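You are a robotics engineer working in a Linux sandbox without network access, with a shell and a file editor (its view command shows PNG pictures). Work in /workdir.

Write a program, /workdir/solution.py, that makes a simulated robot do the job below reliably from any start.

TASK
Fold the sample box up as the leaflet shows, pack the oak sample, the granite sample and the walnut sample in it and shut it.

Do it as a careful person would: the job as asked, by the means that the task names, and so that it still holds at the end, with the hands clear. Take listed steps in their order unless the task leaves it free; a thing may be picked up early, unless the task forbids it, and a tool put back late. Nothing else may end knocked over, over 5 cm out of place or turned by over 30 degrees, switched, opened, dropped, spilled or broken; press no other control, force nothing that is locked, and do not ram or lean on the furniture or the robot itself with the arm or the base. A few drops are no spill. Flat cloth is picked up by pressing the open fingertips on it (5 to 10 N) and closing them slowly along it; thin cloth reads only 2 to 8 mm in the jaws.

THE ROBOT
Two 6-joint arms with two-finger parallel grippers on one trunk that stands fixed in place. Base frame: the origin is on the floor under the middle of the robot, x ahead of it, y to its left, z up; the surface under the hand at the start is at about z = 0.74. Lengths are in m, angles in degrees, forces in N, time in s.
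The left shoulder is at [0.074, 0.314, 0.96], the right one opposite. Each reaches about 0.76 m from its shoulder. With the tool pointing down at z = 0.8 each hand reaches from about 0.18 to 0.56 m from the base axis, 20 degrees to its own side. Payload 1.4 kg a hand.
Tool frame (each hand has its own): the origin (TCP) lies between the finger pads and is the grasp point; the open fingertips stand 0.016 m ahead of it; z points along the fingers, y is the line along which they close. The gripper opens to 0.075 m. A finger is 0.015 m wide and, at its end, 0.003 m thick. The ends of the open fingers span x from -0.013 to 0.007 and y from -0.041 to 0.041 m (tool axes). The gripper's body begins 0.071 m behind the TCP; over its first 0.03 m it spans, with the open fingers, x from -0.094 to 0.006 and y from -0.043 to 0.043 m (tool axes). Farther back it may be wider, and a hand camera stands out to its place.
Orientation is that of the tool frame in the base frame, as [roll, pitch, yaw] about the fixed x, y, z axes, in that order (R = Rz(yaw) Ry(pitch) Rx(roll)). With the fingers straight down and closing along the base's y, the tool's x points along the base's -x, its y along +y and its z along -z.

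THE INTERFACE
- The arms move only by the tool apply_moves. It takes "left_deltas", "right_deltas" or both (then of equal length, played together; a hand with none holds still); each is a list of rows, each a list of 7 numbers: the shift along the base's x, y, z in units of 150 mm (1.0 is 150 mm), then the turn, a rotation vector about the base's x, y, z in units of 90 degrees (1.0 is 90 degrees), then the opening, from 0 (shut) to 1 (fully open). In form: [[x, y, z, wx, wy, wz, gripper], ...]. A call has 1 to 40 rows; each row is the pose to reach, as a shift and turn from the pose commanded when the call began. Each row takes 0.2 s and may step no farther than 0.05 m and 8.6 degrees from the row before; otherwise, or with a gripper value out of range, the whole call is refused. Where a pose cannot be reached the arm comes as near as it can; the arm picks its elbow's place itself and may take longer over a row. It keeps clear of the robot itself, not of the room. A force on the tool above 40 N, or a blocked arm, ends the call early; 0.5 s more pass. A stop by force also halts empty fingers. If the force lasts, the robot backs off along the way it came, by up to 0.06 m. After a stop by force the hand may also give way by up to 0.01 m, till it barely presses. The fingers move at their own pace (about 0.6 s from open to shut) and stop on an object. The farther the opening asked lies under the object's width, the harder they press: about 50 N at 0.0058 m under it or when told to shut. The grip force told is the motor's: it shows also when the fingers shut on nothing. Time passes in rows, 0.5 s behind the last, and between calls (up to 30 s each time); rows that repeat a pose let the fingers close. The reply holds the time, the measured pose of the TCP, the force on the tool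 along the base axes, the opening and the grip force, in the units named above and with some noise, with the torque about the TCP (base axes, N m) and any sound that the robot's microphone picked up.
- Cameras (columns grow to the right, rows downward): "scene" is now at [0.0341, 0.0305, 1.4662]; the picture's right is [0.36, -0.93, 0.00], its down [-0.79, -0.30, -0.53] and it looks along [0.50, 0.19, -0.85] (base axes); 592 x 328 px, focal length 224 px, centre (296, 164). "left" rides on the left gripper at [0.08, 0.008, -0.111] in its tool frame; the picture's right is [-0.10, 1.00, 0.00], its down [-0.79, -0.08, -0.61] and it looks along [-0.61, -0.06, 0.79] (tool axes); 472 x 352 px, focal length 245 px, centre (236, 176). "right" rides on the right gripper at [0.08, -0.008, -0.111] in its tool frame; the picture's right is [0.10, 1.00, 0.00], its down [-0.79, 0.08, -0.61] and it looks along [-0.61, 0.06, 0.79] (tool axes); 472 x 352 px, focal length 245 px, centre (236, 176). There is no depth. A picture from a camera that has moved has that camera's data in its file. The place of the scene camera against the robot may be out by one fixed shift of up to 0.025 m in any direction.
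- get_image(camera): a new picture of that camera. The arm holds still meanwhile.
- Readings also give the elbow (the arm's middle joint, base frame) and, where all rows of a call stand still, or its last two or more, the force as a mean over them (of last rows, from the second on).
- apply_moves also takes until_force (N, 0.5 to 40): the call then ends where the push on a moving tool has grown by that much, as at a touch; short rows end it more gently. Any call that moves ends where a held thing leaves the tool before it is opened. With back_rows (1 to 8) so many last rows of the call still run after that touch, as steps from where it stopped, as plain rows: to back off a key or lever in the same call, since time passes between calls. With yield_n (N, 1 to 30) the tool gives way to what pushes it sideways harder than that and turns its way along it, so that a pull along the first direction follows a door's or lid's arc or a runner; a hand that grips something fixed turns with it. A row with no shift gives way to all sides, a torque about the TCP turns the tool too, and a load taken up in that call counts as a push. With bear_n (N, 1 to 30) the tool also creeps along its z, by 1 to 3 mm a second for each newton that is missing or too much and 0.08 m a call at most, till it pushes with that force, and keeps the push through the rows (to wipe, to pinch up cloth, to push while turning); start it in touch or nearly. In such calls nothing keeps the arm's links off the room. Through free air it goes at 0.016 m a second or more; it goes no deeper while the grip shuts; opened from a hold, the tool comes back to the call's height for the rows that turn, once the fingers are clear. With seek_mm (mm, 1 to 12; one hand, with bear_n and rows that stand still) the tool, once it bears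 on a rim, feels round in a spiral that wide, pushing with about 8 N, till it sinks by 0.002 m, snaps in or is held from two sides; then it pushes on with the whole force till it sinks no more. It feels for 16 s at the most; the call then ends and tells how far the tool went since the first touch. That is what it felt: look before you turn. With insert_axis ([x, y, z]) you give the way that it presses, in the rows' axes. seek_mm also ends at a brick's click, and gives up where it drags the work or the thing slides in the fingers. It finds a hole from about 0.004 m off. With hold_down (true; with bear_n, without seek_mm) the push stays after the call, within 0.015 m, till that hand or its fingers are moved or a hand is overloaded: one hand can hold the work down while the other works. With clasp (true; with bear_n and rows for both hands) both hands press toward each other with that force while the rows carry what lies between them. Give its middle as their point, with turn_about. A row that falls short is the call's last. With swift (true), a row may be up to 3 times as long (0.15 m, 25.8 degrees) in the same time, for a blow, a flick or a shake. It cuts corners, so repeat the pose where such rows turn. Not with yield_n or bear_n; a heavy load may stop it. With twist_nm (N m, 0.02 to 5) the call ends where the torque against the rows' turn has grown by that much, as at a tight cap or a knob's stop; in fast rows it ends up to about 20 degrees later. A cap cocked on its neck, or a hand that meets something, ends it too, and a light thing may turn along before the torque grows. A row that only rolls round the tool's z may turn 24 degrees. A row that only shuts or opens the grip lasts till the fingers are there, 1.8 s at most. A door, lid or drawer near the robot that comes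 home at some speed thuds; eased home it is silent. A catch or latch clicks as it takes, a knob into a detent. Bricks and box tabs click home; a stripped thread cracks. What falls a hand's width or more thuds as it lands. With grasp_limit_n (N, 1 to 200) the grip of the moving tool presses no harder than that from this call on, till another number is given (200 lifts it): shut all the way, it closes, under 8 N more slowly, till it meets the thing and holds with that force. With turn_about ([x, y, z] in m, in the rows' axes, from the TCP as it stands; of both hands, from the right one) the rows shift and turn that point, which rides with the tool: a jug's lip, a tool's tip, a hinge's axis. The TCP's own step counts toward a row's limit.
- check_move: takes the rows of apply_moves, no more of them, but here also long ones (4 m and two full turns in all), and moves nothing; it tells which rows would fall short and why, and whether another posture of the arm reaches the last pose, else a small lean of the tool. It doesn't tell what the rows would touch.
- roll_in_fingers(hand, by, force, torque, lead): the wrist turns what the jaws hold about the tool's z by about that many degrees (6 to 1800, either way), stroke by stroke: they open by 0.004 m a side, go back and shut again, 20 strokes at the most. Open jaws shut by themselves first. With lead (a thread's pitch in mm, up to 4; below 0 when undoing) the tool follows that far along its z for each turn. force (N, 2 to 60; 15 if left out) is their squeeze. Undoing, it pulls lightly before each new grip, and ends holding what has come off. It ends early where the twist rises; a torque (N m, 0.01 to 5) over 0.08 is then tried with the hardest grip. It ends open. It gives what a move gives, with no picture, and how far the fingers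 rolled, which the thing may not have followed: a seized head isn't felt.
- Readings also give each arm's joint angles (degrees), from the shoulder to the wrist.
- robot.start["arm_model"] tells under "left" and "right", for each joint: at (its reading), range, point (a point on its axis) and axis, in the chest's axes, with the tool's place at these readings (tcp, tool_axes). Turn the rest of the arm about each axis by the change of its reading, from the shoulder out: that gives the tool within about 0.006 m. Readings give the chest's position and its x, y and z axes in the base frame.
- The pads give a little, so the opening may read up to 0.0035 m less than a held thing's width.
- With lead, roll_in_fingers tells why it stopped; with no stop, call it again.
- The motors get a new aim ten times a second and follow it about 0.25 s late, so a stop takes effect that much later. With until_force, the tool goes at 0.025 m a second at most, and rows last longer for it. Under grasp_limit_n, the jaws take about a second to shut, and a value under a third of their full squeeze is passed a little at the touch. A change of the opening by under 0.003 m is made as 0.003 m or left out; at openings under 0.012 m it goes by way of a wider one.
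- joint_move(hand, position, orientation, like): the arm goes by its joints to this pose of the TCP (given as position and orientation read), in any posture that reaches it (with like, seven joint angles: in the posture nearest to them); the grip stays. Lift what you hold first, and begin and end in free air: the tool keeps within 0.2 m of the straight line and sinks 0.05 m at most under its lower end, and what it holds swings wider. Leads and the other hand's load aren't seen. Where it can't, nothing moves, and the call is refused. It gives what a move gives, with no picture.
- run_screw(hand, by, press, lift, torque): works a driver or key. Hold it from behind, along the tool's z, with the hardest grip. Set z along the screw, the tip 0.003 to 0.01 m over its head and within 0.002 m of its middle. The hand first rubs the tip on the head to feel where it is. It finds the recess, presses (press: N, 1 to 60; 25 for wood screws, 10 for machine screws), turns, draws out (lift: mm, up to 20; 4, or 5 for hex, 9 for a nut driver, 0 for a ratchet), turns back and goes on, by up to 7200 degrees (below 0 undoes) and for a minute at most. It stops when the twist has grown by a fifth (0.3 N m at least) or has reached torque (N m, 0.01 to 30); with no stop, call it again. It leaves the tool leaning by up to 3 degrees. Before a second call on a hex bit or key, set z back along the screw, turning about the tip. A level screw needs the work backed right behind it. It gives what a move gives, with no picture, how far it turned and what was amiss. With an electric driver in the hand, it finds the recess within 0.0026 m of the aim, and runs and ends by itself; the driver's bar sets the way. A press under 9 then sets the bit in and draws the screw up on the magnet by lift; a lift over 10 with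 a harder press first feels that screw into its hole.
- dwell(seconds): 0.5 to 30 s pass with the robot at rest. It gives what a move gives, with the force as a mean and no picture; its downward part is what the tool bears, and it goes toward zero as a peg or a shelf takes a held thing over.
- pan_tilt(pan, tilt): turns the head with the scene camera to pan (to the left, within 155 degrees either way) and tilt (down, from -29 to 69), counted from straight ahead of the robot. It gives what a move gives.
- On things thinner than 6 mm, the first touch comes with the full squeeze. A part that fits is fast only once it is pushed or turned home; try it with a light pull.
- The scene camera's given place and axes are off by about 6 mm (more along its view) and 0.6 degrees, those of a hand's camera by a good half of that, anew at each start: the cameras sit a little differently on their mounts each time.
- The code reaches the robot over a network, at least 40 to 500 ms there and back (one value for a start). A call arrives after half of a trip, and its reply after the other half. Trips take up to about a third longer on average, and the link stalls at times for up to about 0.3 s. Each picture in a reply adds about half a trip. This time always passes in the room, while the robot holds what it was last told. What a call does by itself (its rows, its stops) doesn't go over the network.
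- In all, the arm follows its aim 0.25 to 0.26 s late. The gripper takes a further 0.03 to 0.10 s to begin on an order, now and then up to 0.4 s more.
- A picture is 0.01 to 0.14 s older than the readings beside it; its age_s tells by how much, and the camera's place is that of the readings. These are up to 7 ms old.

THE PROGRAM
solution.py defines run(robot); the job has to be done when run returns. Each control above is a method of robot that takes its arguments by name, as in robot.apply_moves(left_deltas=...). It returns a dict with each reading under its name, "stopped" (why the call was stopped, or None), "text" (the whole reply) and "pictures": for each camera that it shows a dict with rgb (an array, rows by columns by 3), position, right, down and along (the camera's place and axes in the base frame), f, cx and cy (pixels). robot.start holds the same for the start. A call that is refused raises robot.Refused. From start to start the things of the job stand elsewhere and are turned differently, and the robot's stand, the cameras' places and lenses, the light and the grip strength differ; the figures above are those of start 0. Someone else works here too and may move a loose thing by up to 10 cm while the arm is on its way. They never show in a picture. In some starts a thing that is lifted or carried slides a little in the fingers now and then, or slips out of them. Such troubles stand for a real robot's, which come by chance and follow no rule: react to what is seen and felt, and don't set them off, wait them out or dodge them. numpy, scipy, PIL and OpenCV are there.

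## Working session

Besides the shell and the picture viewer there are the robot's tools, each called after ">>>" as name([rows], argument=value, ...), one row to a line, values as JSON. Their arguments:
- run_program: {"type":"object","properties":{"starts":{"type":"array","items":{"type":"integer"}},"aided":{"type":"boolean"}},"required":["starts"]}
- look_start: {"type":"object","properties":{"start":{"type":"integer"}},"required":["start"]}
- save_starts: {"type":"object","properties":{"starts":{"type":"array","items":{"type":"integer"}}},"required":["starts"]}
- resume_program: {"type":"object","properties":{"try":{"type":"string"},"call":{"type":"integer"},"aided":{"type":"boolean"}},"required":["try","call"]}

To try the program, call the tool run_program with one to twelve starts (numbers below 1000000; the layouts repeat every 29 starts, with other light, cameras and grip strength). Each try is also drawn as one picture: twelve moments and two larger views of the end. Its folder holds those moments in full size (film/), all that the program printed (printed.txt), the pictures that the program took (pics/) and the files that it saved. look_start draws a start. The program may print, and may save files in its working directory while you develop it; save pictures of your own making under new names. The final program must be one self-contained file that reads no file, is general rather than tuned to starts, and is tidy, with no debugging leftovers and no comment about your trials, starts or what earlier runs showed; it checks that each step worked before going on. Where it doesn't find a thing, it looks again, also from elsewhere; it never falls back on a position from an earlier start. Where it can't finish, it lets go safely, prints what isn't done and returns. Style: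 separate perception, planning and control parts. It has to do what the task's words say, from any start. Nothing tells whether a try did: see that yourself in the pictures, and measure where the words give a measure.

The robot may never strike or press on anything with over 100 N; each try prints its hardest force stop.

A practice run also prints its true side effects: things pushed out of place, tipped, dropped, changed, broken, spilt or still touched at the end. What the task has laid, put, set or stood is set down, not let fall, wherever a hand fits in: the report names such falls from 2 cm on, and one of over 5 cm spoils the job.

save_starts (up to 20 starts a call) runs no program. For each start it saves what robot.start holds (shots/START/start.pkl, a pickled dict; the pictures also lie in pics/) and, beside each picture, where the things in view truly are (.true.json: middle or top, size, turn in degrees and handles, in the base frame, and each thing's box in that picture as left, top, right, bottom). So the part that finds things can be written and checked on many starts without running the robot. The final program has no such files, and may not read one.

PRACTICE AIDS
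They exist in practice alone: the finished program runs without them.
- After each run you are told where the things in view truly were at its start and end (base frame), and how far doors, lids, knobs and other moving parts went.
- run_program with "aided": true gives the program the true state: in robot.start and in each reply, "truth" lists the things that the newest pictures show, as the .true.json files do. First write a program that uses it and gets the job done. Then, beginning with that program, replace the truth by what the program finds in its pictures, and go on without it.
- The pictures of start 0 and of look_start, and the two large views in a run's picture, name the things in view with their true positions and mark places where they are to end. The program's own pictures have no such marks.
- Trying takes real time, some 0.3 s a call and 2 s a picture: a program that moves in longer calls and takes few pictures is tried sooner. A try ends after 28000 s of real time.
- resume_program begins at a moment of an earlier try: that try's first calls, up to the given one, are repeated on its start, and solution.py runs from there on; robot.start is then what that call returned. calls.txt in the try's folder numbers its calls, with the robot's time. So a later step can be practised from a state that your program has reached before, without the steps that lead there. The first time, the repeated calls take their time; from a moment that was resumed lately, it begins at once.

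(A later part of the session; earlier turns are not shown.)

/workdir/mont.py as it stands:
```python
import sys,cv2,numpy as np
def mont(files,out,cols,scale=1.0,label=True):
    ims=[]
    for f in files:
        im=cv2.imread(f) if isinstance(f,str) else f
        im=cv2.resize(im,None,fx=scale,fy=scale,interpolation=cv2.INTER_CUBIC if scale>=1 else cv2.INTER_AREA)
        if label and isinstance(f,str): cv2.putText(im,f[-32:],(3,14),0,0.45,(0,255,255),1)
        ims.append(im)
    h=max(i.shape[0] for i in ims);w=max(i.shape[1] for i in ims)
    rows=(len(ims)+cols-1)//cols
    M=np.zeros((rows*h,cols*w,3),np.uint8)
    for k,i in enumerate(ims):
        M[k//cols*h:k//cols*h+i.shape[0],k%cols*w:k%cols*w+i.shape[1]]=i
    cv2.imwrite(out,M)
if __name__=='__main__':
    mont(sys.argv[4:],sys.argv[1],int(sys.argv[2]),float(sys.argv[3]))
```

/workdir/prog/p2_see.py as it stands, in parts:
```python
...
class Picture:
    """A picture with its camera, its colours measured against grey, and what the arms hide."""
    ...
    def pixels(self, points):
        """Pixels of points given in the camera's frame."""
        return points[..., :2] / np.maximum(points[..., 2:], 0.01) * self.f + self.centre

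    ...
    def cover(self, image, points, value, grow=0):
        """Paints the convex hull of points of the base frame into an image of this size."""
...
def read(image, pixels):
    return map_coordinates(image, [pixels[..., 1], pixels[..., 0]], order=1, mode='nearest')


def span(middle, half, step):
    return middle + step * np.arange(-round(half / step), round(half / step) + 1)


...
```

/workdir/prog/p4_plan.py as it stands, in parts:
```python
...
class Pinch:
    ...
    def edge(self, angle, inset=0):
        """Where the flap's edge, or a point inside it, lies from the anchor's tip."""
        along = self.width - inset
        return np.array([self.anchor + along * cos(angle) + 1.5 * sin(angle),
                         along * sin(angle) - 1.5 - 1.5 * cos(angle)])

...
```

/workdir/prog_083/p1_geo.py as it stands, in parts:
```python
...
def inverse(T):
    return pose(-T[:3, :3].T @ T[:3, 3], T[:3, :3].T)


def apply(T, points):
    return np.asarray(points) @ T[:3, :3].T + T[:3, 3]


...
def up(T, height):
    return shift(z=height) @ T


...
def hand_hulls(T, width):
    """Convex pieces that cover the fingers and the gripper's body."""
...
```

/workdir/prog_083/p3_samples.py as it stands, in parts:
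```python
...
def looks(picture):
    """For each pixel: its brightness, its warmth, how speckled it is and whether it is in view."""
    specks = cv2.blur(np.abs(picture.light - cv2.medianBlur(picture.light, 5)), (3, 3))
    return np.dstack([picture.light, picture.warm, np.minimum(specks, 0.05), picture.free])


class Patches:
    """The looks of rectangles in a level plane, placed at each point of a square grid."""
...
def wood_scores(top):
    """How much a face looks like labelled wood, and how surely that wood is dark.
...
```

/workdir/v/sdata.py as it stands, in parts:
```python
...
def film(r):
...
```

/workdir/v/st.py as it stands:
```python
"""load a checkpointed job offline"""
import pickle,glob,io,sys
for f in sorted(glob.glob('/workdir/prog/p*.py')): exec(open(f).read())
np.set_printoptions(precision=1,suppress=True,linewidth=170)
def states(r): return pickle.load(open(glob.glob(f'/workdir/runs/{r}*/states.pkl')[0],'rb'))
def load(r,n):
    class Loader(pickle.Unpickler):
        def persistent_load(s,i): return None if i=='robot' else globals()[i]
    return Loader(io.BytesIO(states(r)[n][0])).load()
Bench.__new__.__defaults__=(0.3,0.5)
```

```bash
cd /workdir; cat v/show.py; python3 v/show.py 3 1 085_start118:153,156,159,213,216,105 ; ls runs/085_start118 runs/085_start118/film | head -40
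```

```text
"""show.py cols scale run:n,n,.. ...  -> v/a.png, with matched samples outlined"""
exec(open('/workdir/v/st.py').read())
sys.path.insert(0,'/workdir')
from mont import mont
ims=[]
for a in sys.argv[3:]:
    r,ns=a.split(':');F=pickle.load(open(glob.glob(f'/workdir/runs/{r}*/film.pkl')[0],'rb'))
    for n in map(int,ns.split(',')):
        f=min(F,key=lambda f:abs(f['n']-n))
        i=(255*(f['raw']['rgb'][...,::-1]/255.)**0.7).astype('u1').copy();p=Picture(f['raw'],f['grey']);p.T=f['T']
        for s in f.get('samples',[]):
            for x,y in p.pixels(apply(inverse(p.T)@s[4],SAMPLE_CORNERS[1::2])): cv2.circle(i,(int(x),int(y)),2,(0,255,0),-1)
        i=i[::-1,::-1].copy() if f['cam']!='scene' else cv2.resize(i[:,60:532],(472,352))
        cv2.putText(i,f"{r[-3:]}:{f['n']} {f['cam'][0]}",(3,14),0,0.5,(0,255,255),1);ims.append(i)
mont(ims,'/workdir/v/a.png',int(sys.argv[1]),float(sys.argv[2]))
runs/085_start118:
calls.txt
film
film.pkl
film.png
log.txt
pics
printed.txt
solution.py
states.pkl

runs/085_start118/film:
00_0s.png
01_35s.png
02_55s.png
03_92s.png
04_139s.png
05_199s.png
06_253s.png
07_354s.png
08_491s.png
09_637s.png
10_710s.png
11_829s.png
```

View /workdir/v/a.png

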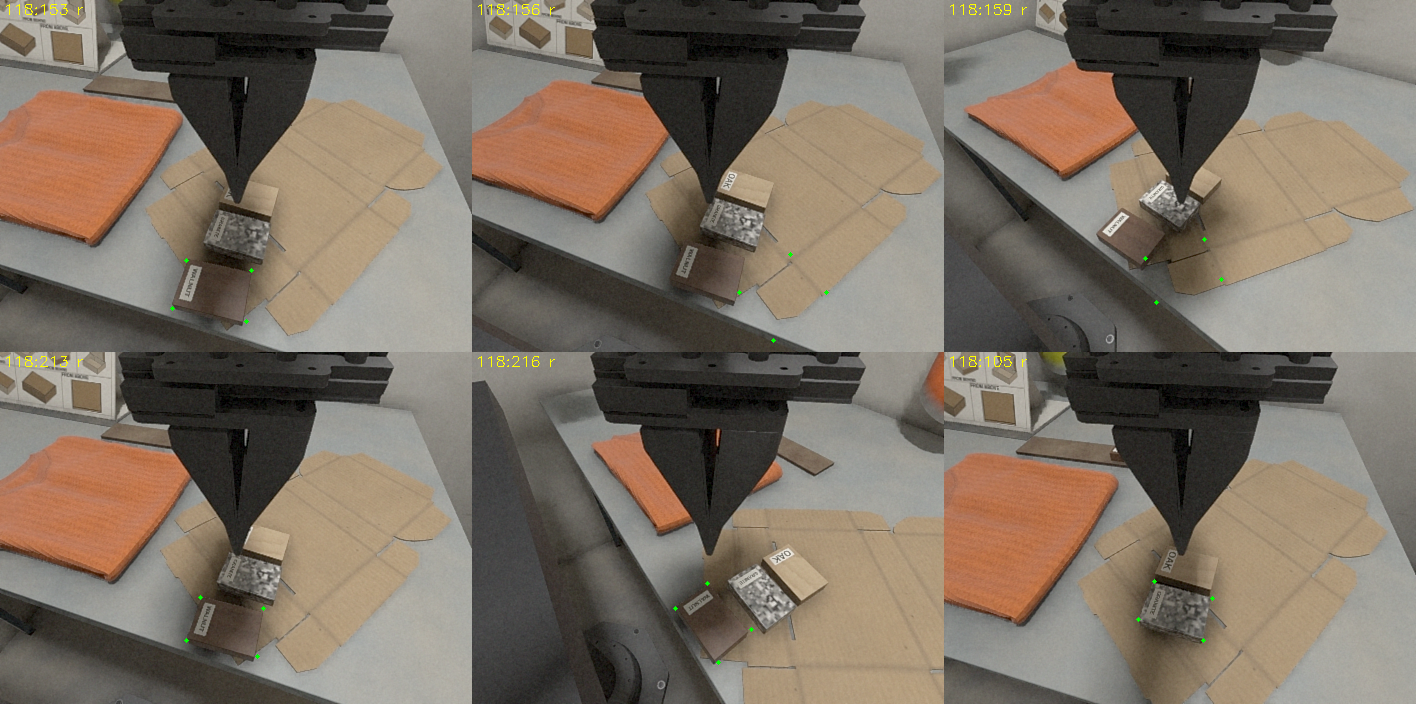

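```bash
cd /workdir; grep -h "r24" runs/084*/log.txt runs/08[23]*/log.txt runs/085*/log.txt | cut -c1-120; cat v/st.py; sed -n 1,110p prog/p2_see.py
```

```text
[548]   sample wood r24 0.43 at [684.  127.6  15. ] 0.0s oak off [-6.2 -0.2  6. ] 0
[574]   sample wood r24 0.59 at [690.6 110.8   9. ] 0.0s oak off [ 0.4 -7.1  0. ] -1
[589]   sample wood r24 0.72 at [ 351.3 -212.5    3. ] 0.1s oak off [0.1 1.7 0. ] 0
[647]   sample stone r24 0.54 at [692.9  15.    9. ] 0.1s gra off [-1.3 -4.8  0. ] -2
[662]   sample wood r24 0.27 at [521.3 112.4   9. ] 0.0s oak off [-2.1 21.4  0. ] 0
[673]   sample wood r24 0.21 at [521.  115.9   9. ] 0.1s oak off [-2.4 25.   0. ] 4
[684]   sample wood r24 0.24 at [521.2 114.    9. ] 0.1s oak off [-2.2 23.1  0. ] 4
[695]   sample wood r24 0.19 at [522.7 115.5   9. ] 0.0s oak off [-0.7 24.5  0. ] 0
[706]   sample wood r24 0.24 at [521.1 115.2   9. ] 0.0s oak off [-2.3 24.3  0. ] 4
[717]   sample wood r24 0.20 at [521.5  99.9   9. ] 0.0s oak off [-1.9  8.9  0. ] 0
[728]   sample wood r24 0.30 at [521.8 116.    9. ] 0.0s oak off [-1.6 25.   0. ] 0
[746]   sample wood r24 0.53 at [518.3 107.9  15. ] 0.0s oak off [-5.1 16.9  6. ] 0
[757]   sample wood r24 0.19 at [521.7 100.1   9. ] 0.1s oak off [-1.7  9.1  0. ] 2
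[768]   sample wood r24 0.24 at [520.8  96.8   9. ] 0.0s oak off [-2.6  5.8  0. ] 0
[782]   sample wood r24 0.62 at [ 413.  -242.3    3. ] 0.0s oak off [0.6 4.7 0. ] -0
[804]   sample stone r24 0.75 at [519.1  -6.5  15. ] 0.0s gra off [-5.3  8.5  6. ] 0
[818]   sample stone r24 0.79 at [ 357.8 -250.6    3. ] 0.0s gra off [1.5 3.4 0. ] 1
[847]   sample wood r24 0.49 at [ 524.5 -121.2   15. ] 0.1s wal off [ 1.1 -0.2  6. ] 0
[861]   sample wood r24 0.57 at [ 294.2 -244.9    3. ] 0.1s wal off [0.8 3.1 0. ] 1
[587]   sample wood r24 0.61 at [606.2  11.5   9. ] 0.1s oak off [ 3.4 -3.9  0. ] 0
[602]   sample wood r24 0.73 at [ 407.5 -170.2    3. ] 0.1s oak off [2.8 0.4 0. ] -1
[623]   sample stone r24 0.52 at [572.9 119.3  15. ] 0.1s gra off [3.1 3.9 6. ] 0
[638]   sample stone r24 0.76 at [ 355.6 -163.1    3. ] 0.0s gra off [1.9 0.5 0. ] -1
[654]   sample wood r24 0.58 at [537.5 222.1   9. ] 0.0s wal off [0.8 5.7 0. ] -2
[669]   sample wood r24 0.52 at [ 296.4 -170.3    3. ] 0.0s wal off [0.6 1.3 0. ] -1
[742]   sample wood r24 0.64 at [613.1 291.3   9. ] 0.1s oak off [0.  2.5 0. ] -1
[767]   sample stone r24 0.68 at [612.4 179.7  15. ] 0.0s gra off [-1.6 -3.2  6. ] -1
[792]   sample wood r24 0.73 at [605.2  74.8  15. ] 0.1s wal off [-2.8 -0.1  6. ] 1
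[792]   sample wood r24 0.66 at [606.2  74.9  15. ] 0.1s wal off [-2.8  0.   6. ] 0
[83]   sample wood r24 0.63 at [ 404.6 -278.     3. ] 0.1s oak off [-1.8  2.1  0. ] 1
[179]   sample stone r24 0.79 at [ 347.6 -273.2    3. ] 0.1s gra off [0.2 1.9 0. ] -1
[239]   sample wood r24 0.16 at [ 289.4 -268.4    3. ] 0.1s wal off [-1.  -3.3  3. ] -2
[69]   sample wood r24 0.49 at [ 417.8 -252.     3. ] 0.1s oak off [-1.5 -6.3  0. ] -1
[105]   sample stone r24 0.71 at [ 361.3 -249.     3. ] 0.0s gra off [-1.  -1.3  0. ] -1
[153]   sample wood r24 0.16 at [ 289.9 -240.2    3. ] 0.1s wal off [-1.4 -2.5  0. ] 4
[69]   sample wood r24 0.60 at [ 403.4 -278.     3. ] 0.0s oak off [0.3 1.4 0. ] -0
[105]   sample stone r24 0.75 at [ 346.4 -284.     3. ] 0.1s gra off [1.3 1.4 0. ] -0
[153]   sample wood r24 0.13 at [ 293.  -262.4    3. ] 0.1s wal off [-0.1 -6.   0. ] -1
[80]   sample wood r24 0.58 at [ 403.4 -273.2    3. ] 0.0s oak off [-0.   2.2  0. ] 1
"""load a checkpointed job offline"""
import pickle,glob,io,sys
for f in sorted(glob.glob('/workdir/prog/p*.py')): exec(open(f).read())
np.set_printoptions(precision=1,suppress=True,linewidth=170)
def states(r): return pickle.load(open(glob.glob(f'/workdir/runs/{r}*/states.pkl')[0],'rb'))
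def load(r,n):
    class Loader(pickle.Unpickler):
        def persistent_load(s,i): return None if i=='robot' else globals()[i]
    return Loader(io.BytesIO(states(r)[n][0])).load()
Bench.__new__.__defaults__=(0.3,0.5)
# ---------------------------------------------------------------------------------------------
# Perception
# ---------------------------------------------------------------------------------------------

class Picture:
    """A picture with its camera, its colours measured against grey, and what the arms hide."""

    def __init__(self, shot, grey=None):
        self.f, self.centre = shot['f'], np.array([shot['cx'], shot['cy']]) - 0.5
        self.T = from_axes(shot['position'], [shot['right'], shot['down'], shot['along']])
        self.spread = np.array([1.2] * 3 + [0.2] * 3)
        rgb = cv2.GaussianBlur(shot['rgb'].astype('f4'), (0, 0), 0.7) + 3
        self.light = np.log(rgb.mean(2))
        colour = np.log(rgb[..., :1] / rgb[..., 1:])
        if grey is None:
            bright = colour[self.light > np.percentile(self.light, 40)]
            low, high = np.percentile(bright[:, 1], [10, 35])
            grey = bright[(bright[:, 1] >= low) & (bright[:, 1] <= high)].mean(0)
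        self.grey = grey
        self.red, self.warm = (colour - grey).transpose(2, 0, 1).copy()
        self.brown = np.maximum(self.warm - 5.5 * np.maximum(self.red - 0.4, 0), -0.1)
        self.free = np.ones_like(self.light)

    def error(self, true_camera):
        """The camera's shift in the base frame and its turn on its mount."""
        return true_camera[:3, 3] - self.T[:3, 3], self.T[:3, :3].T @ true_camera[:3, :3]

    def correct(self, error):
        self.T = pose(error[0]) @ self.T @ pose(R=error[1])
        self.spread = np.array([2] * 3 + [0.2] * 3)

    def pixels(self, points):
        """Pixels of points given in the camera's frame."""
        return points[..., :2] / np.maximum(points[..., 2:], 0.01) * self.f + self.centre

    def rays(self, pixels):
        return np.c_[(pixels - self.centre) / self.f, np.ones(len(pixels))]

    def cover(self, image, points, value, grow=0):
        """Paints the convex hull of points of the base frame into an image of this size."""
        points = apply(inverse(self.T), points)
        if points[:, 2].max() > 0.02:
            hull = cv2.convexHull(np.round(self.pixels(points).clip(-9e3, 9e3)).astype('i4'))
            cv2.fillConvexPoly(image, hull, value)
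            if grow:
                cv2.polylines(image, [hull], True, value, 2 * grow)

    def card(self):
        """1 where the colour is that of card, -1 where it is not, 0 where the view is barred."""
        return np.clip((self.brown - 0.26) / 0.12, -1, 1) * self.free

    def overhead(self, image, xs, ys, plane=pose([0, 0, TABLE])):
        """An image of this size resampled on a grid in a plane; 0 outside the view."""
        R, origin = (inverse(self.T) @ plane)[:3, :2], apply(inverse(self.T), plane[:3, 3])
        points = origin + xs[:, None, None] * R[:, 0] + ys[:, None] * R[:, 1]
        at = self.pixels(points).clip(-9e3, 9e3).astype('f4')
        return cv2.remap(image.astype('f4'), at[..., 0], at[..., 1], cv2.INTER_LINEAR)


def read(image, pixels):
    return map_coordinates(image, [pixels[..., 1], pixels[..., 0]], order=1, mode='nearest')


def span(middle, half, step):
    return middle + step * np.arange(-round(half / step), round(half / step) + 1)


# --- the bench ---

Bench = namedtuple('Bench', 'front right shirt shirt_front shirt_back')


def find_bench(picture):
    """Where the table's front and right edges lie, and the right, front and back of the shirt."""
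    step = 0.004
    xs, ys = span(0.45, 0.4, step), span(-0.15, 0.65, step)
    orange = picture.overhead((picture.red > 0.5) * picture.free, xs, ys, up(on_table(0, 0), 15)) > 0.5
    count, labels, stats, _ = cv2.connectedComponentsWithStats(orange.astype('u1'))
    if count < 2 or stats[1:, 4].max() * step ** 2 < 0.02:
        return None
    rows, columns = np.nonzero(labels == 1 + stats[1:, 4].argmax())
    shirt, (near, far) = ys[int(np.percentile(columns, 1))], np.percentile(rows, [1, 99]).astype(int)
    light, warm, free = (picture.overhead(image, xs, ys)
                         for image in (picture.light, picture.warm, picture.free))
    bare = (free > 0.99) & (warm < 0.2)

    def first_edge(axis, start, rows):
        """The first line of the grid below start along which bare table meets the dark."""
        def beside(image, by):
            return np.roll(image, -by, axis)[rows]

        known = beside(bare, 2) & (beside(free, -2) > 0.99)
        dark = (known & (beside(light, 2) - beside(light, -2) > 0.15)).sum(1 - axis)
        lines = np.nonzero((dark * step > 0.12) & (dark > 0.4 * known.sum(1 - axis)))[0]
        lines = lines[(lines < start) & (lines > 3)]
        return int(np.median(lines[lines > lines.max() - 5])) if len(lines) else None

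    front = first_edge(0, near + 3, slice(None))
    right = first_edge(1, np.searchsorted(ys, shirt - 0.3), slice(near, None))
    if front is None or right is None:
        return None
    return Bench(xs[front], ys[right], shirt, xs[near], xs[far])


def under_shirt(box, bench):
    """The point of the blank's rim that lies deepest under the shirt's edge, or None."""
    placed = frames(box)[RIM_PANEL]
    points = np.einsum('nij,nj->ni', placed[:, :3, :3], RIM_POINT) + placed[:, :3, 3]
    x, y, z = points.T
    under = (x > bench.shirt_front) & (x < bench.shirt_back) & (y > bench.shirt) & (z < TABLE + 0.01)
```

```bash
cd /workdir; cat > v/s9.py <<'E'
exec(open('/workdir/v/st.py').read())
np.set_printoptions(precision=3,suppress=True)
def pic(f):
    p=Picture(f['raw'],f['grey']);p.T=f['T']
    for T,w,j in f['hands']:
        for hull in hand_hulls(T,w*1000): p.cover(p.free,hull,0,3)
    return p
for a in sys.argv[1:]:
    r,ns=a.split(':');F=pickle.load(open(glob.glob(f'/workdir/runs/{r}*/film.pkl')[0],'rb'))
    for n in map(int,ns.split(',')):
        f=min(F,key=lambda f:abs(f['n']-n));p=pic(f);foot=f['samples'][-1][4];im=looks(p);grid=span(0,0.002,0.001)
        top,bottom=(Patches(p,im,up(foot,z),grid) for z in (19,0))
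        print(r,n,'grey',p.grey,'edges',np.array([top.edge(a,s)[2,2] for a in (0,1) for s in (1,-1)]),np.array([bottom.edge(a,s)[2,2] for a in (0,1) for s in (1,-1)]),'wood',[round(x[2,2],2) for x in wood_scores(top)])
        for s in (1,-1):
            m,v=top(*sorted((-33*s,12*s)),-21,21);l,b=(top(*sorted(s*np.array(e)),-16,16)[0] for e in ((20,32),(3,12)))
            print('   ',s,m[:,2,2],v[:2,2,2],'label',l[:,2,2],'beside',b[:,2,2])
E
python3 v/s9.py 085_start118:153,213,140 085_start117:239 084_start121:861 084_start125:669
```

```text
085_start118 153 grey [0.014 0.077] edges [0.822 0.387 0.462 0.523] [0.582 0.429 0.377 0.033] wood [np.float64(-0.34), np.float64(1.0)]
    1 [3.701 0.412 0.018 1.   ] [0.071 0.012] label [4.69  0.047 0.042 1.   ] beside [3.465 0.487 0.023 1.   ]
    -1 [3.872 0.344 0.026 1.   ] [0.264 0.036] label [4.007 0.292 0.013 1.   ] beside [3.558 0.47  0.02  1.   ]
085_start118 213 grey [0.014 0.077] edges [0.669 0.589 0.521 0.321] [0.104 0.472 0.562 0.017] wood [np.float64(-0.2), np.float64(1.0)]
    1 [3.706 0.406 0.019 1.   ] [0.062 0.007] label [4.324 0.099 0.043 1.   ] beside [3.487 0.466 0.024 1.   ]
    -1 [3.746 0.36  0.03  1.   ] [0.141 0.026] label [3.989 0.313 0.013 1.   ] beside [3.538 0.46  0.024 1.   ]
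085_start118 140 grey [0.014 0.077] edges [0.644 0.727 0.509 0.832] [0.078 0.411 0.608 0.085] wood [np.float64(-0.0), np.float64(1.0)]
    1 [3.573 0.505 0.021 1.   ] [0.012 0.002] label [4.762 0.068 0.047 1.   ] beside [3.676 0.502 0.02  1.   ]
    -1 [3.996 0.366 0.029 1.   ] [0.295 0.039] label [3.512 0.512 0.02  1.   ] beside [3.553 0.502 0.022 1.   ]
085_start117 239 grey [0.001 0.096] edges [0.681 0.276 0.571 0.574] [0.199 0.279 0.518 0.131] wood [np.float64(-0.35), np.float64(0.24)]
    1 [4.091 0.263 0.006 1.   ] [0.088 0.011] label [4.061 0.207 0.031 1.   ] beside [3.674 0.403 0.006 1.   ]
    -1 [3.871 0.323 0.014 1.   ] [0.125 0.027] label [4.377 0.191 0.01  1.   ] beside [4.09  0.238 0.005 1.   ]
084_start121 861 grey [-0.006  0.06 ] edges [0.527 0.769 0.607 0.601] [0.55  0.746 0.499 0.156] wood [np.float64(-0.05), np.float64(0.25)]
    1 [4.25  0.308 0.006 1.   ] [0.026 0.003] label [4.408 0.127 0.041 1.   ] beside [4.02  0.356 0.006 1.   ]
    -1 [4.142 0.289 0.019 1.   ] [0.067 0.012] label [4.439 0.275 0.005 1.   ] beside [4.229 0.313 0.007 1.   ]
084_start125 669 grey [-0.006  0.016] edges [0.733 0.585 0.5   0.838] [0.384 0.025 0.222 0.452] wood [np.float64(-0.1), np.float64(1.0)]
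    1 [3.803 0.416 0.011 1.   ] [0.024 0.005] label [4.717 0.078 0.04  1.   ] beside [3.703 0.426 0.012 1.   ]
    -1 [4.025 0.316 0.02  1.   ] [0.196 0.025] label [3.954 0.383 0.009 1.   ] beside [3.768 0.422 0.011 1.   ]
```

```bash
cd /workdir; cut -c1-170 runs/085_start116/log.txt | head -90; python3 - <<'E'
import pickle
F=pickle.load(open('/workdir/runs/085_start116/film.pkl','rb'))
print([(f['n'],f['cam'][0]) for f in F])
E
```

```text
[4]   track 249 0.83 0.1s
[4] search at 0.406 -0.080 -8 off [-2.4  1.6] -0.7 t0
[23] calibration 9 [-0.1  0.2 -0.2  1.9 -0.3  3.3  0.4 -0.2  2.   0.1  0.5 -0.   1.5 -1.3  4.5 -0.1  0.  -0.1]
[25]   track 250 0.84 0.1s
[25] search at 0.406 -0.080 -8 off [-2.4  1.6] -0.7 t0
[25] bench [ 190. -414.   70.  238.  518.] gauge [-9.1  4.2] head [-6.5 -2.  -0. ]
[25] pinch ('side', -1) 0->50 anchor 18
[28]   hover 90 0.98 [ 0.2  0.4 -0.3]
[29]     r tip [  -3 -123   -3] err [-3 -2 -5] [-1  0  0] F [ 1  1 26] w75/75 
[30]     r tip [  -3 -119   -3] err [-3 -2 -4] [-1  0  0] F [-2 -7 24] w66/55 
[31] says: stopped in row 9 (right hand): the force on the tool passed its limit at 40 N (the readings are from after the stop); the commanded pose is now the measured on
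[35]     r tip [  -4 -117   63] err [ 1  1 -6] [ 0 -1  0] F [ 0  0 -2] w75/75 
[42]   track 350 0.86 0.2s
[42] look at 0.398 -0.079 -7 off [0.2 0.8] 0.1 t0 S- 7/7
[42] pinch ('side', -1) 0->50 anchor 18
[45]   hover 86 0.95 [ 1.  -1.1 -0.4]
[46]     r tip [  -2 -126   -4] err [-2 -3 -5] [-2  0  0] F [ 1  3 27] w74/75 
[47]     r tip [  -1 -120   -3] err [-1 -2 -4] [-2  0  0] F [-1 -6 24] w64/55 
[48] says: stopped in row 10 (right hand): the force on the tool passed its limit at 40 N (the readings are from after the stop); the commanded pose is now the measured o
[52]     r tip [   0 -118   65] err [ 3  4 -6] [ 1 -1 -1] F [-1 -2 -2] w73/73 
[59]   track 341 0.84 0.3s
[59] look at 0.398 -0.077 -7 off [0.6 0.8] 0.1 t0 S- 10/12
[59] pinch ('side', -1) 10->59 anchor 22
[62]   hover 85 0.93 [ 1.4 -1.2 -0.2]
[63]     r tip [   1 -122   -2] err [ 0 -3 -5] [-1  0  0] F [ 1  1 26] w75/75 
[64]     r tip [   1 -115   -2] err [ 1  1 -5] [0 0 0] F [-1 -6 23] w68/58 
[65]     r tip [   2 -119   67] err [ 1 -1 -1] [0 0 0] F [-1 -1 -3] w75/75 
[71]   track 349 0.84 0.3s
[71] look at 0.400 -0.071 -7 off [-0.1  0.3] 0.2 t0 S- 17/20
[71] pinch ('side', -1) 17->68 anchor 23
[74]   hover 85 0.90 [ 1.5 -0.7 -0.3]
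[75]     r tip [  -1 -120   -2] err [-2 -3 -5] [-1  0  0] F [-1  0 25] w75/75 
[76]     r tip [  -1 -113   -2] err [-2  1 -5] [0 0 0] F [-2 -6 25] w68/58 
[77]     r tip [   2 -116   64] err [ 1  0 -2] [0 1 0] F [ 0 -1 -2] w75/75 
[83]   track 348 0.81 0.3s
[83] look at 0.402 -0.066 -7 off [0.8 2. ] 0.5 t0 S- 23/26
[83] pinch ('side', -1) 23->76 anchor 25
[86]   hover 83 0.89 [ 1.1 -1.3 -0.2]
[87]     r tip [  -1 -122   -2] err [-2 -6 -5] [-1  0  0] F [ 1  1 25] w75/75 
[88]     r tip [  -1 -114   -2] err [-1 -1 -5] [0 0 0] F [-2 -5 24] w65/59 
[89]     r tip [   2 -117   65] err [ 1 -3  0] [0 1 0] F [-2 -1 -2] w75/75 
[95]   track 344 0.81 0.3s
[95] look at 0.403 -0.063 -6 off [0.9 1.4] -0.0 t0 S- 30/32
[95] pinch ('side', -1) 30->132 anchor 27
[98]   hover 82 0.87 [ 1.  -1.4 -0.3]
[99]     r tip [  -4 -119   -2] err [-5 -5 -5] [-1  0  0] F [ 1  0 26] w75/75 
[100]     r tip [  -3 -107   -2] err [-4  3 -5] [0 0 0] F [-2 -6 25] w59/59 
[101]     r tip [  -1 -111   71] err [-2 -1 -2] [0 0 0] F [ 1  2 -3] w75/75 
[107]   track 332 0.75 0.5s
[107] look at 0.404 -0.064 -6 off [2.5 0.6] -0.0 t0 S- 64/63
[107] under [0.3 0.1 0.7] 933s
[111]     l tip [-128  184    4] err [-13   5  -4] [1 3 0] F [-2  1 12] w58/60 
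[114]   hover 126 0.95 [-0.8 -1.8  0.4]
[115]     r tip [  33 -122   22] err [ 3 -3  0] [0 0 0] F [2 3 0] w50/50 
[116]     r tip [  34 -117   24] err [4 1 2] [1 0 0] F [-1  0  4] w2/0 
[117]     r tip [ 116 -253   25] err [-9  2  2] [ 1  2 -2] F [1 0 2] w2/0 
[118] LATE
[(4, 's'), (6, 'r'), (8, 'r'), (10, 'r'), (12, 'r'), (14, 'r'), (16, 'r'), (18, 'r'), (20, 'r'), (22, 'r'), (25, 's'), (28, 'r'), (39, 'r'), (42, 'r'), (45, 'r'), (56, 'r'), (59, 'r'), (62, 'r'), (68, 'r'), (71, 'r'), (74, 'r'), (80, 'r'), (83, 'r'), (86, 'r'), (92, 'r'), (95, 'r'), (98, 'r'), (104, 'r'), (107, 'r'), (114, 'r')]
```

```bash
cd /workdir; cat > v/zoom.py <<'E'
"""zoom.py cols half scale x,y,z run:n,.. -> crops about a base point"""
exec(open('/workdir/v/st.py').read())
sys.path.insert(0,'/workdir')
from mont import mont
ims=[];h=int(sys.argv[2]);k=float(sys.argv[3]);P=np.array(eval(sys.argv[4]))
for a in sys.argv[5:]:
    r,ns=a.split(':');F=pickle.load(open(glob.glob(f'/workdir/runs/{r}*/film.pkl')[0],'rb'))
    for n in map(int,ns.split(',')):
        f=min(F,key=lambda f:abs(f['n']-n))
        i=(255*(f['raw']['rgb'][...,::-1]/255.)**0.7).astype('u1').copy();p=Picture(f['raw'],f['grey']);p.T=f['T']
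        x,y=p.pixels(apply(inverse(p.T),P)).astype(int)
        i=cv2.copyMakeBorder(i,400,400,400,400,0);x=np.clip(x,-300,700);y=np.clip(y,-300,600)
        i=cv2.resize(i[400+y-h:400+y+h,400+x-h:400+x+h],None,fx=k,fy=k,interpolation=cv2.INTER_CUBIC)
        if f['cam']!='scene': i=i[::-1,::-1].copy()
        cv2.putText(i,f"{r[-3:]}:{f['n']} {f['cam'][0]}",(3,14),0,0.5,(0,255,255),1);ims.append(i)
mont(ims,'/workdir/v/a.png',int(sys.argv[1]),1)
E
python3 v/zoom.py 4 45 4 0.31,0.07,0.745 085_start116:4,6,8,10,12,14,16,18,20,22,104,107
```

```text
(no output)
```

View /workdir/v/a.png

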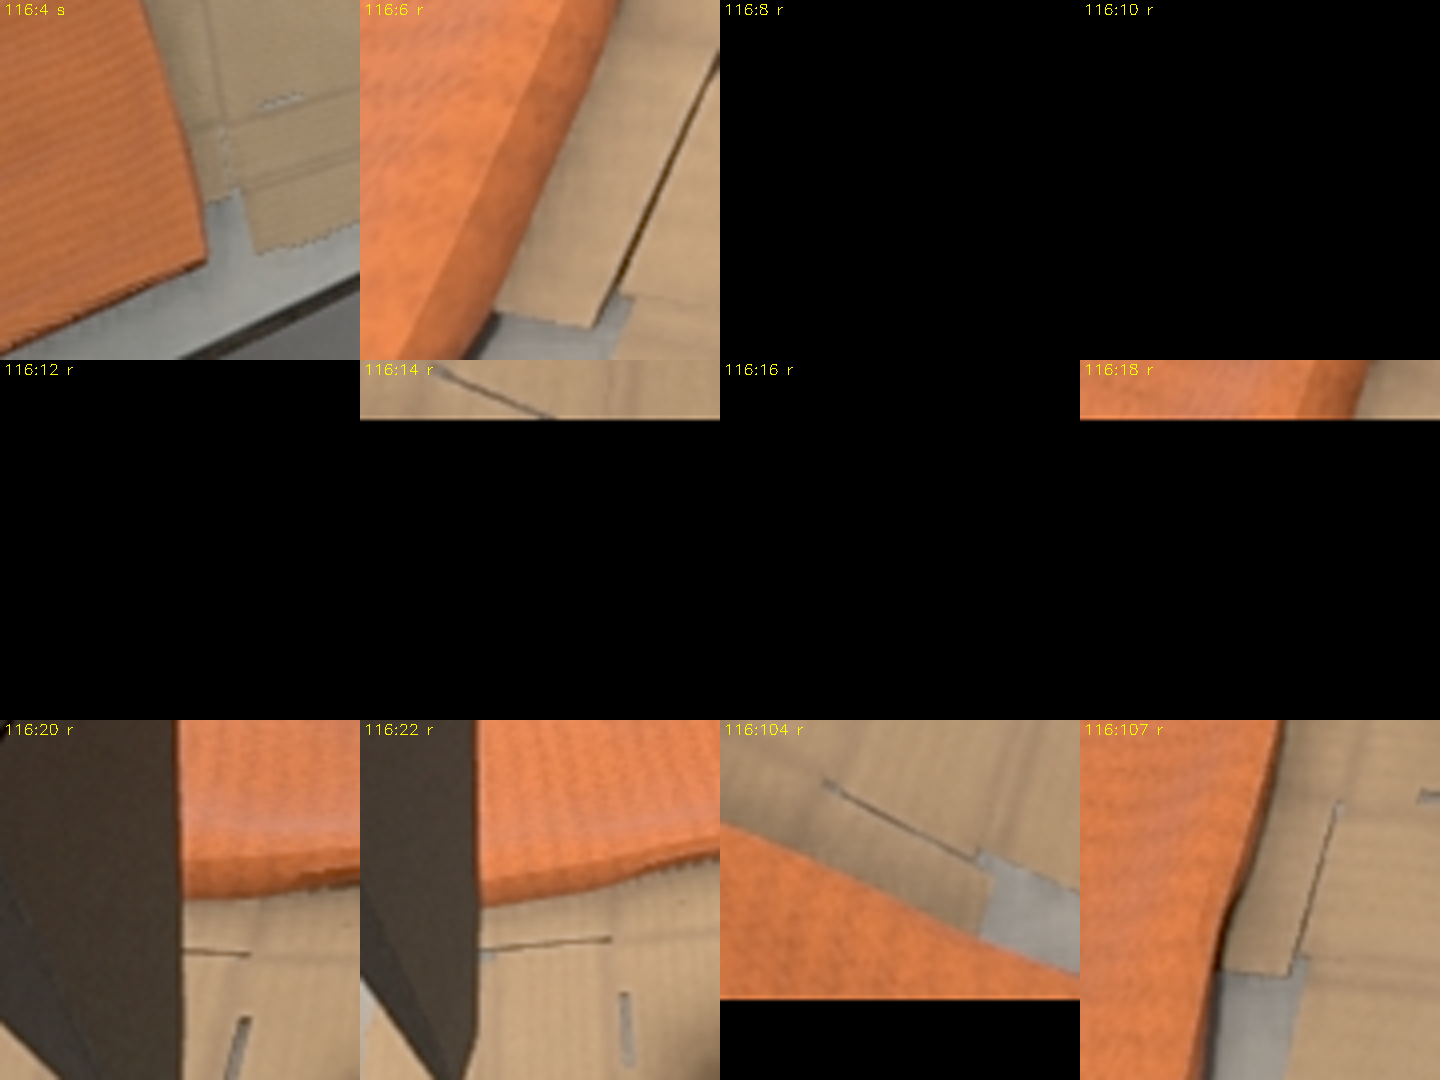

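```bash
cd /workdir; ls runs/085_start116/film runs/084_start116/film; tail -12 runs/085_start116/calls.txt | cut -c1-150; python3 - <<'E'
import cv2,glob,sys
sys.path.insert(0,'/workdir')
from mont import mont
fs=sorted(glob.glob('/workdir/runs/085_start116/film/*.png'))
ims=[cv2.imread(f) for f in (fs[0],fs[-3],fs[-2],fs[-1])];print(ims[0].shape)
mont(ims,'/workdir/v/a.png',2,1)
E
```

```text
runs/084_start116/film:
00_0s.png
01_7s.png
02_30s.png
03_43s.png
04_62s.png
05_73s.png
06_94s.png
07_107s.png
08_134s.png
09_152s.png
10_180s.png
11_196s.png

runs/085_start116/film:
00_0s.png
01_15s.png
02_30s.png
03_45s.png
04_68s.png
05_87s.png
06_98s.png
07_120s.png
08_147s.png
09_178s.png
10_202s.png
11_237s.png
106 209.3 s apply_moves
107 209.5 s get_image
108 213.6 s apply_moves
109 213.8 s check_move
110 217.9 s apply_moves
111 220.4 s apply_moves
112 220.7 s check_move
113 224.2 s apply_moves
114 224.4 s get_image
115 226.2 s apply_moves
116 228.9 s apply_moves
117 236.8 s apply_moves
(400, 640, 3)
```

View /workdir/v/a.png

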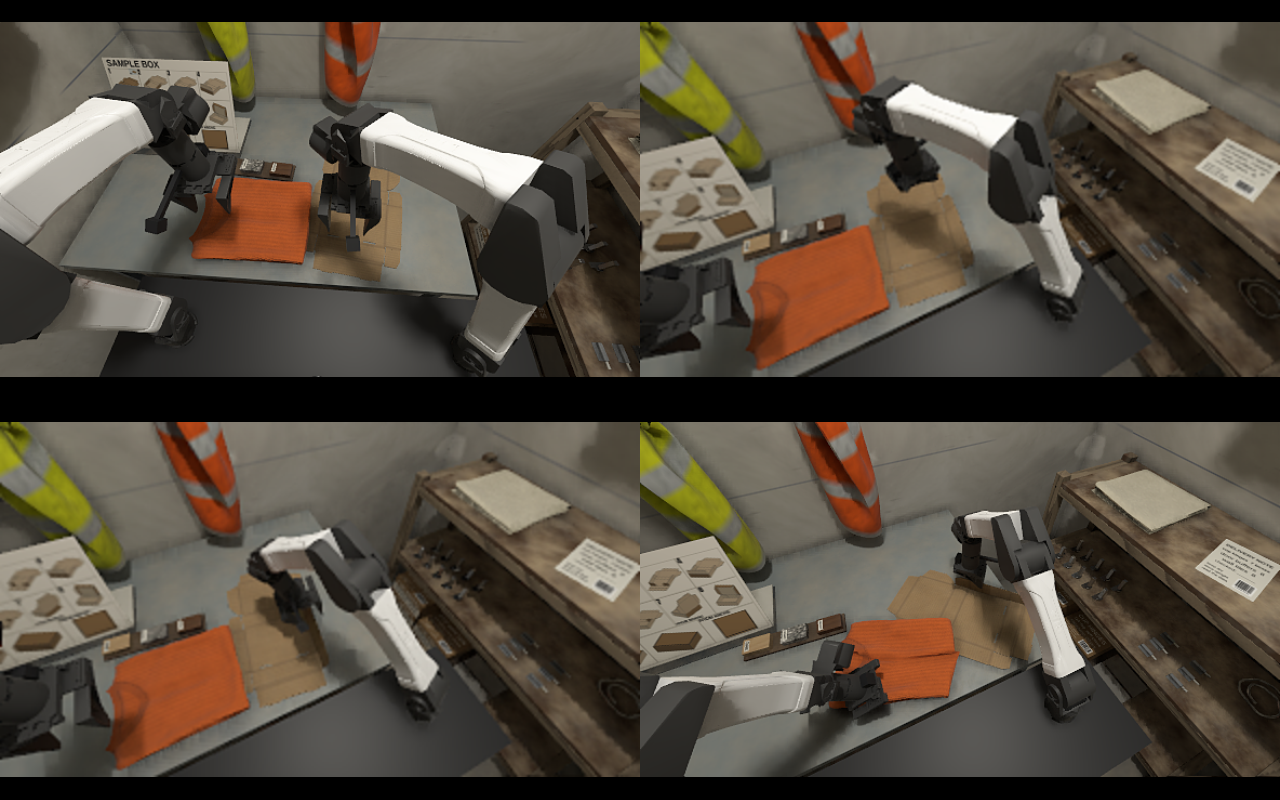

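```bash
cd /workdir; sed -n '/packed oak/,$p' runs/085_start146/log.txt | cut -c1-150 | head -60; echo; sed -n '/packed oak/,/packed gran/p' runs/085_start117/log.txt | cut -c1-150 | grep -v "r190" | head -70
```

```text
[80] packed oak
[84]   sample stone r190 0.48 at [701.6  16.2   9. ] 0.8s gra off [-2.8 -1.4  0. ] -2
[87]   sample stone r30 0.45 at [703.3  17.3   9. ] 0.2s gra off [-1.1 -0.3  0. ] -8
[90]   sample stone r190 0.03 at [695.  237.5   9. ] 0.8s gra off [ -9.4 219.9   0. ] 4
[94]   sample stone r190 0.42 at [692.6  18.2   9. ] 1.0s gra off [-11.8   0.6   0. ] -2
[97]   sample stone r190 0.11 at [696.3   0.9   9. ] 0.8s gra off [ -8.1 -16.7   0. ] 28
[100]   sample stone r190 -0.14 at [ 650. -525.    9.] 0.8s oak off [ 246.6 -249.6    6. ] 1
[104]   sample stone r190 -0.15 at [677.5  24.1   9. ] 0.9s gra off [-26.9   6.6   0. ] 22
[107]   sample stone r190 -0.11 at [686.3 237.5   9. ] 0.9s gra off [-18.1 219.9   0. ] 22
[111]   sample stone r190 0.12 at [695.2   4.7   9. ] 1.0s gra off [ -9.2 -12.9   0. ] 64
[114]   sample stone r190 -0.18 at [ 545.  -142.5    9. ] 1.0s wal off [-153.4  -54.1    0. ] 4
[117]   sample stone r190 0.21 at [ 442.5 -607.5    9. ] 0.9s oak off [  39.1 -332.1    6. ] -89
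[121]   sample stone r190 -0.01 at [282.5 167.5   9. ] 1.0s gra off [-421.9  149.9    0. ] 4
[124]   sample stone r190 -0.03 at [277.5 162.5   9. ] 1.2s gra off [-426.9  144.9    0. ] 4
[128]   sample stone r190 0.01 at [282.5   7.5   9. ] 0.9s oak off [-120.9  282.9    6. ] 1
[131]   sample stone r190 -0.06 at [282.5 -60.    9. ] 1.1s oak off [-120.9  215.4    6. ] 1
[134]   sample stone r190 0.17 at [ 352.5 -595.     9. ] 1.1s oak off [ -50.9 -319.6    6. ] -89
[138]     l tip [ 301 -348   46] err [0 3 0] [1 0 0] F [ 4 13  2] w0/0 
[139]     l tip [ 301 -348   29] err [0 3 1] [1 0 0] F [ 0 -2  7] w0/0 
[140]     l tip [ 312 -330   28] err [-1 -2  0] [-1  0 -1] F [-2 -5  6] w0/0 
[141]     l tip [ 320 -309   85] err [ 0  0 -3] [0 0 0] F [-2 -6 -1] w0/0 
[144]   sample stone r190 0.54 at [700.8  17.3   9. ] 0.8s gra off [ 2.4 -4.3  0. ] -3
[147]   sample stone r30 0.53 at [694.8  24.8  15. ] 0.2s gra off [-3.6  3.2  6. ] -3
[150]     l tip [ 307 -339   53] err [-2  1  1] [0 0 0] F [ 4 10  1] w0/0 
[151]     l tip [ 310 -335   29] err [ 0  4 -4] [1 0 0] F [0 0 7] w0/0 
[152]     l tip [ 329 -288    2] err [  8  26 -31] [ 7 -2 -1] F [-2 -5  3] w0/0 
[153]     l tip [ 326 -297   92] err [-1  0 -2] [ 0  0 -1] F [-3 -7  0] w0/0 
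[156]   sample stone r190 0.64 at [679.7  23.9   9. ] 0.7s gra off [ 4.3 -1.7  0. ] 0
[159]   sample stone r30 0.66 at [679.8  25.4   9. ] 0.3s gra off [ 4.4 -0.2  0. ] 0
[162]     l tip [ 309 -325   50] err [-1  1  4] [0 0 0] F [4 9 0] w0/0 
[163]     l tip [ 309 -324   29] err [0 2 1] [0 0 0] F [3 6 8] w0/0 
[164]     l tip [ 326 -279    2] err [  5  22 -25] [ 5 -2 -1] F [-3 -6  2] w0/0 
[165]     l tip [ 327 -284   85] err [-1  0 -3] [ 0  0 -1] F [-3 -6  0] w0/0 
[168]   sample stone r190 0.44 at [655.7  20.3   9. ] 1.4s gra off [10.3 -7.3  9. ] 25
[171]   sample stone r30 0.40 at [655.1  23.6   9. ] 0.3s gra off [ 9.6 -4.   9. ] 22
[174]   sample stone r190 0.38 at [649.3  30.7   9. ] 1.3s gra off [3.9 3.2 9. ] 1
[177]   sample stone r190 0.02 at [695.  272.5   9. ] 1.2s gra off [ 49.6 244.9   9. ] 37
[181]   sample stone r190 0.33 at [661.3  34.1   9. ] 1.0s gra off [15.9  6.5  9. ] 25
[184]   sample stone r190 0.20 at [630.8  -0.2   9. ] 1.3s gra off [-14.6 -27.8   9. ] -11
[187]   sample stone r190 -0.15 at [ 650. -525.    9.] 1.3s oak off [ 246.6 -249.6    6. ] 1
[191]   sample stone r190 -0.16 at [682.3  25.7   9. ] 1.4s gra off [36.9 -1.9  9. ] 55
[194]   sample stone r190 -0.04 at [715.  360.3   9. ] 1.2s gra off [ 69.6 332.8   9. ] 85
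[198]   sample stone r190 0.12 at [641.4  21.4   9. ] 1.1s gra off [-4.  -6.2  9. ] 79
[201]   sample stone r190 -0.13 at [617.5 -72.5   9. ] 1.0s wal off [-80.9  15.9   0. ] 4
[204]   sample stone r190 0.24 at [ 442.5 -607.5    9. ] 1.1s oak off [  39.1 -332.1    6. ] -89
[208]   sample stone r190 -0.01 at [282.5 170.    9. ] 1.0s gra off [-362.9  142.4    9. ] 37
[211]   sample stone r190 -0.04 at [277.5 165.    9. ] 1.3s gra off [-367.9  137.4    9. ] 37
[215]   sample stone r190 -0.01 at [282.5  10.    9. ] 1.2s oak off [-120.9  285.4    6. ] 1
[218]   sample stone r190 -0.07 at [282.5 -60.    9. ] 1.1s oak off [-120.9  215.4    6. ] 1
[221]   sample stone r190 0.21 at [ 350. -595.    9.] 1.4s oak off [ -53.4 -319.6    6. ] -89
[224]   sample stone r20 0.01 at [654.2  44.7  24. ] 0.4s gra off [ 8.8 17.2 24. ] 20
[228]   sample stone r190 0.47 at [658.   25.5   9. ] 1.2s gra off [12.6 -2.1  9. ] 25
[231]   sample stone r30 0.41 at [656.6  25.8   9. ] 0.2s gra off [11.1 -1.8  9. ] 25
[234]   sample stone r190 0.39 at [651.3  29.3   9. ] 1.4s gra off [5.9 1.7 9. ] 1
[237]   sample stone r190 0.03 at [695.  272.5   9. ] 1.1s gra off [ 49.6 244.9   9. ] 37
[241]   sample stone r190 0.35 at [664.4  48.8   9. ] 1.2s gra off [19.  21.2  9. ] 25
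[244]   sample stone r190 0.18 at [630.8  -0.2   9. ] 1.1s gra off [-14.6 -27.8   9. ] -11
[247]   sample stone r190 -0.16 at [ 650. -525.    9.] 1.3s oak off [ 246.6 -249.6    6. ] 1
[251]   sample stone r190 -0.15 at [683.1  31.2   9. ] 1.3s gra off [37.7  3.6  9. ] -35
[254]   sample stone r190 -0.11 at [688.4 250.9   9. ] 1.6s gra off [ 43.  223.3   9. ] 61

[83] packed oak
[90]   sample stone r30 0.45 at [705.8  17.    9. ] 0.2s gra off [ 1.4 -0.8  0. ] -8
[141]     l tip [ 301 -351   46] err [0 3 0] [1 0 0] F [4 9 1] w0/0 
[142]     l tip [ 301 -351   29] err [-1  3  1] [1 0 0] F [3 8 9] w0/0 
[143]     l tip [ 312 -331   28] err [ 0 -1  0] [-1  0  0] F [-3 -6  5] w0/0 
[144]     l tip [ 319 -311   85] err [ 0  1 -3] [0 0 0] F [-3 -5 -1] w0/0 
[150]   sample stone r30 0.50 at [700.1  24.8   9. ] 0.2s gra off [ 4.7 -0.1  0. ] -6
[153]     l tip [ 309 -342   46] err [0 2 0] [0 0 0] F [ 4 13  2] w0/0 
[154]     l tip [ 309 -343   29] err [-1  1  1] [0 0 0] F [1 0 8] w0/0 
[155]     l tip [ 319 -317   27] err [ 0  3 -1] [0 0 0] F [-1 -3  6] w0/0 
[156]     l tip [ 327 -301   86] err [ 0  1 -2] [0 0 0] F [-1 -6 -2] w0/0 
[162]   sample stone r30 0.54 at [685.9  32.2   9. ] 0.2s gra off [ 1.5 -0.7  0. ] 0
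[165]   sample stone r20 0.47 at [688.6  31.2   9. ] 0.3s gra off [ 4.1 -1.7  0. ] 0
[166]     l tip [ 324 -319   43] err [-2  1 -1] [0 0 0] F [ 3 10  1] w75/75 
[167]     l tip [ 321 -325   15] err [-5 -4  9] [-1  1  0] F [0 3 3] w75/75 
[168]     l tip [ 308 -336   17] err [ 0 -3 -2] [-1  0  0] F [ -2 -10   0] w50/0 
[169]     l tip [ 321 -305   55] err [  5  10 -23] [ 3 -1  0] F [ -3 -11  -3] w50/0 
[172]     l tip [21  7 16] err [ 10   7 -13] [ 1 -2  0] F [0 0 0] w50/0 
[173]     l tip [15  4  9] err [ 4  4 -1] [ 0 -1  0] F [5 4 8] w50/0 
[174]     l tip [12  3 10] err [1 3 0] [0 0 0] F [5 2 3] w58/58 
[175]     l tip [ 42  15 108] err [ 1  0 -2] [0 0 0] F [-6 -3  0] w58/58 
[179]   sample stone r24 0.79 at [ 347.6 -273.2    3. ] 0.1s gra off [0.2 1.9 0. ] -1
[179] packed granite
```

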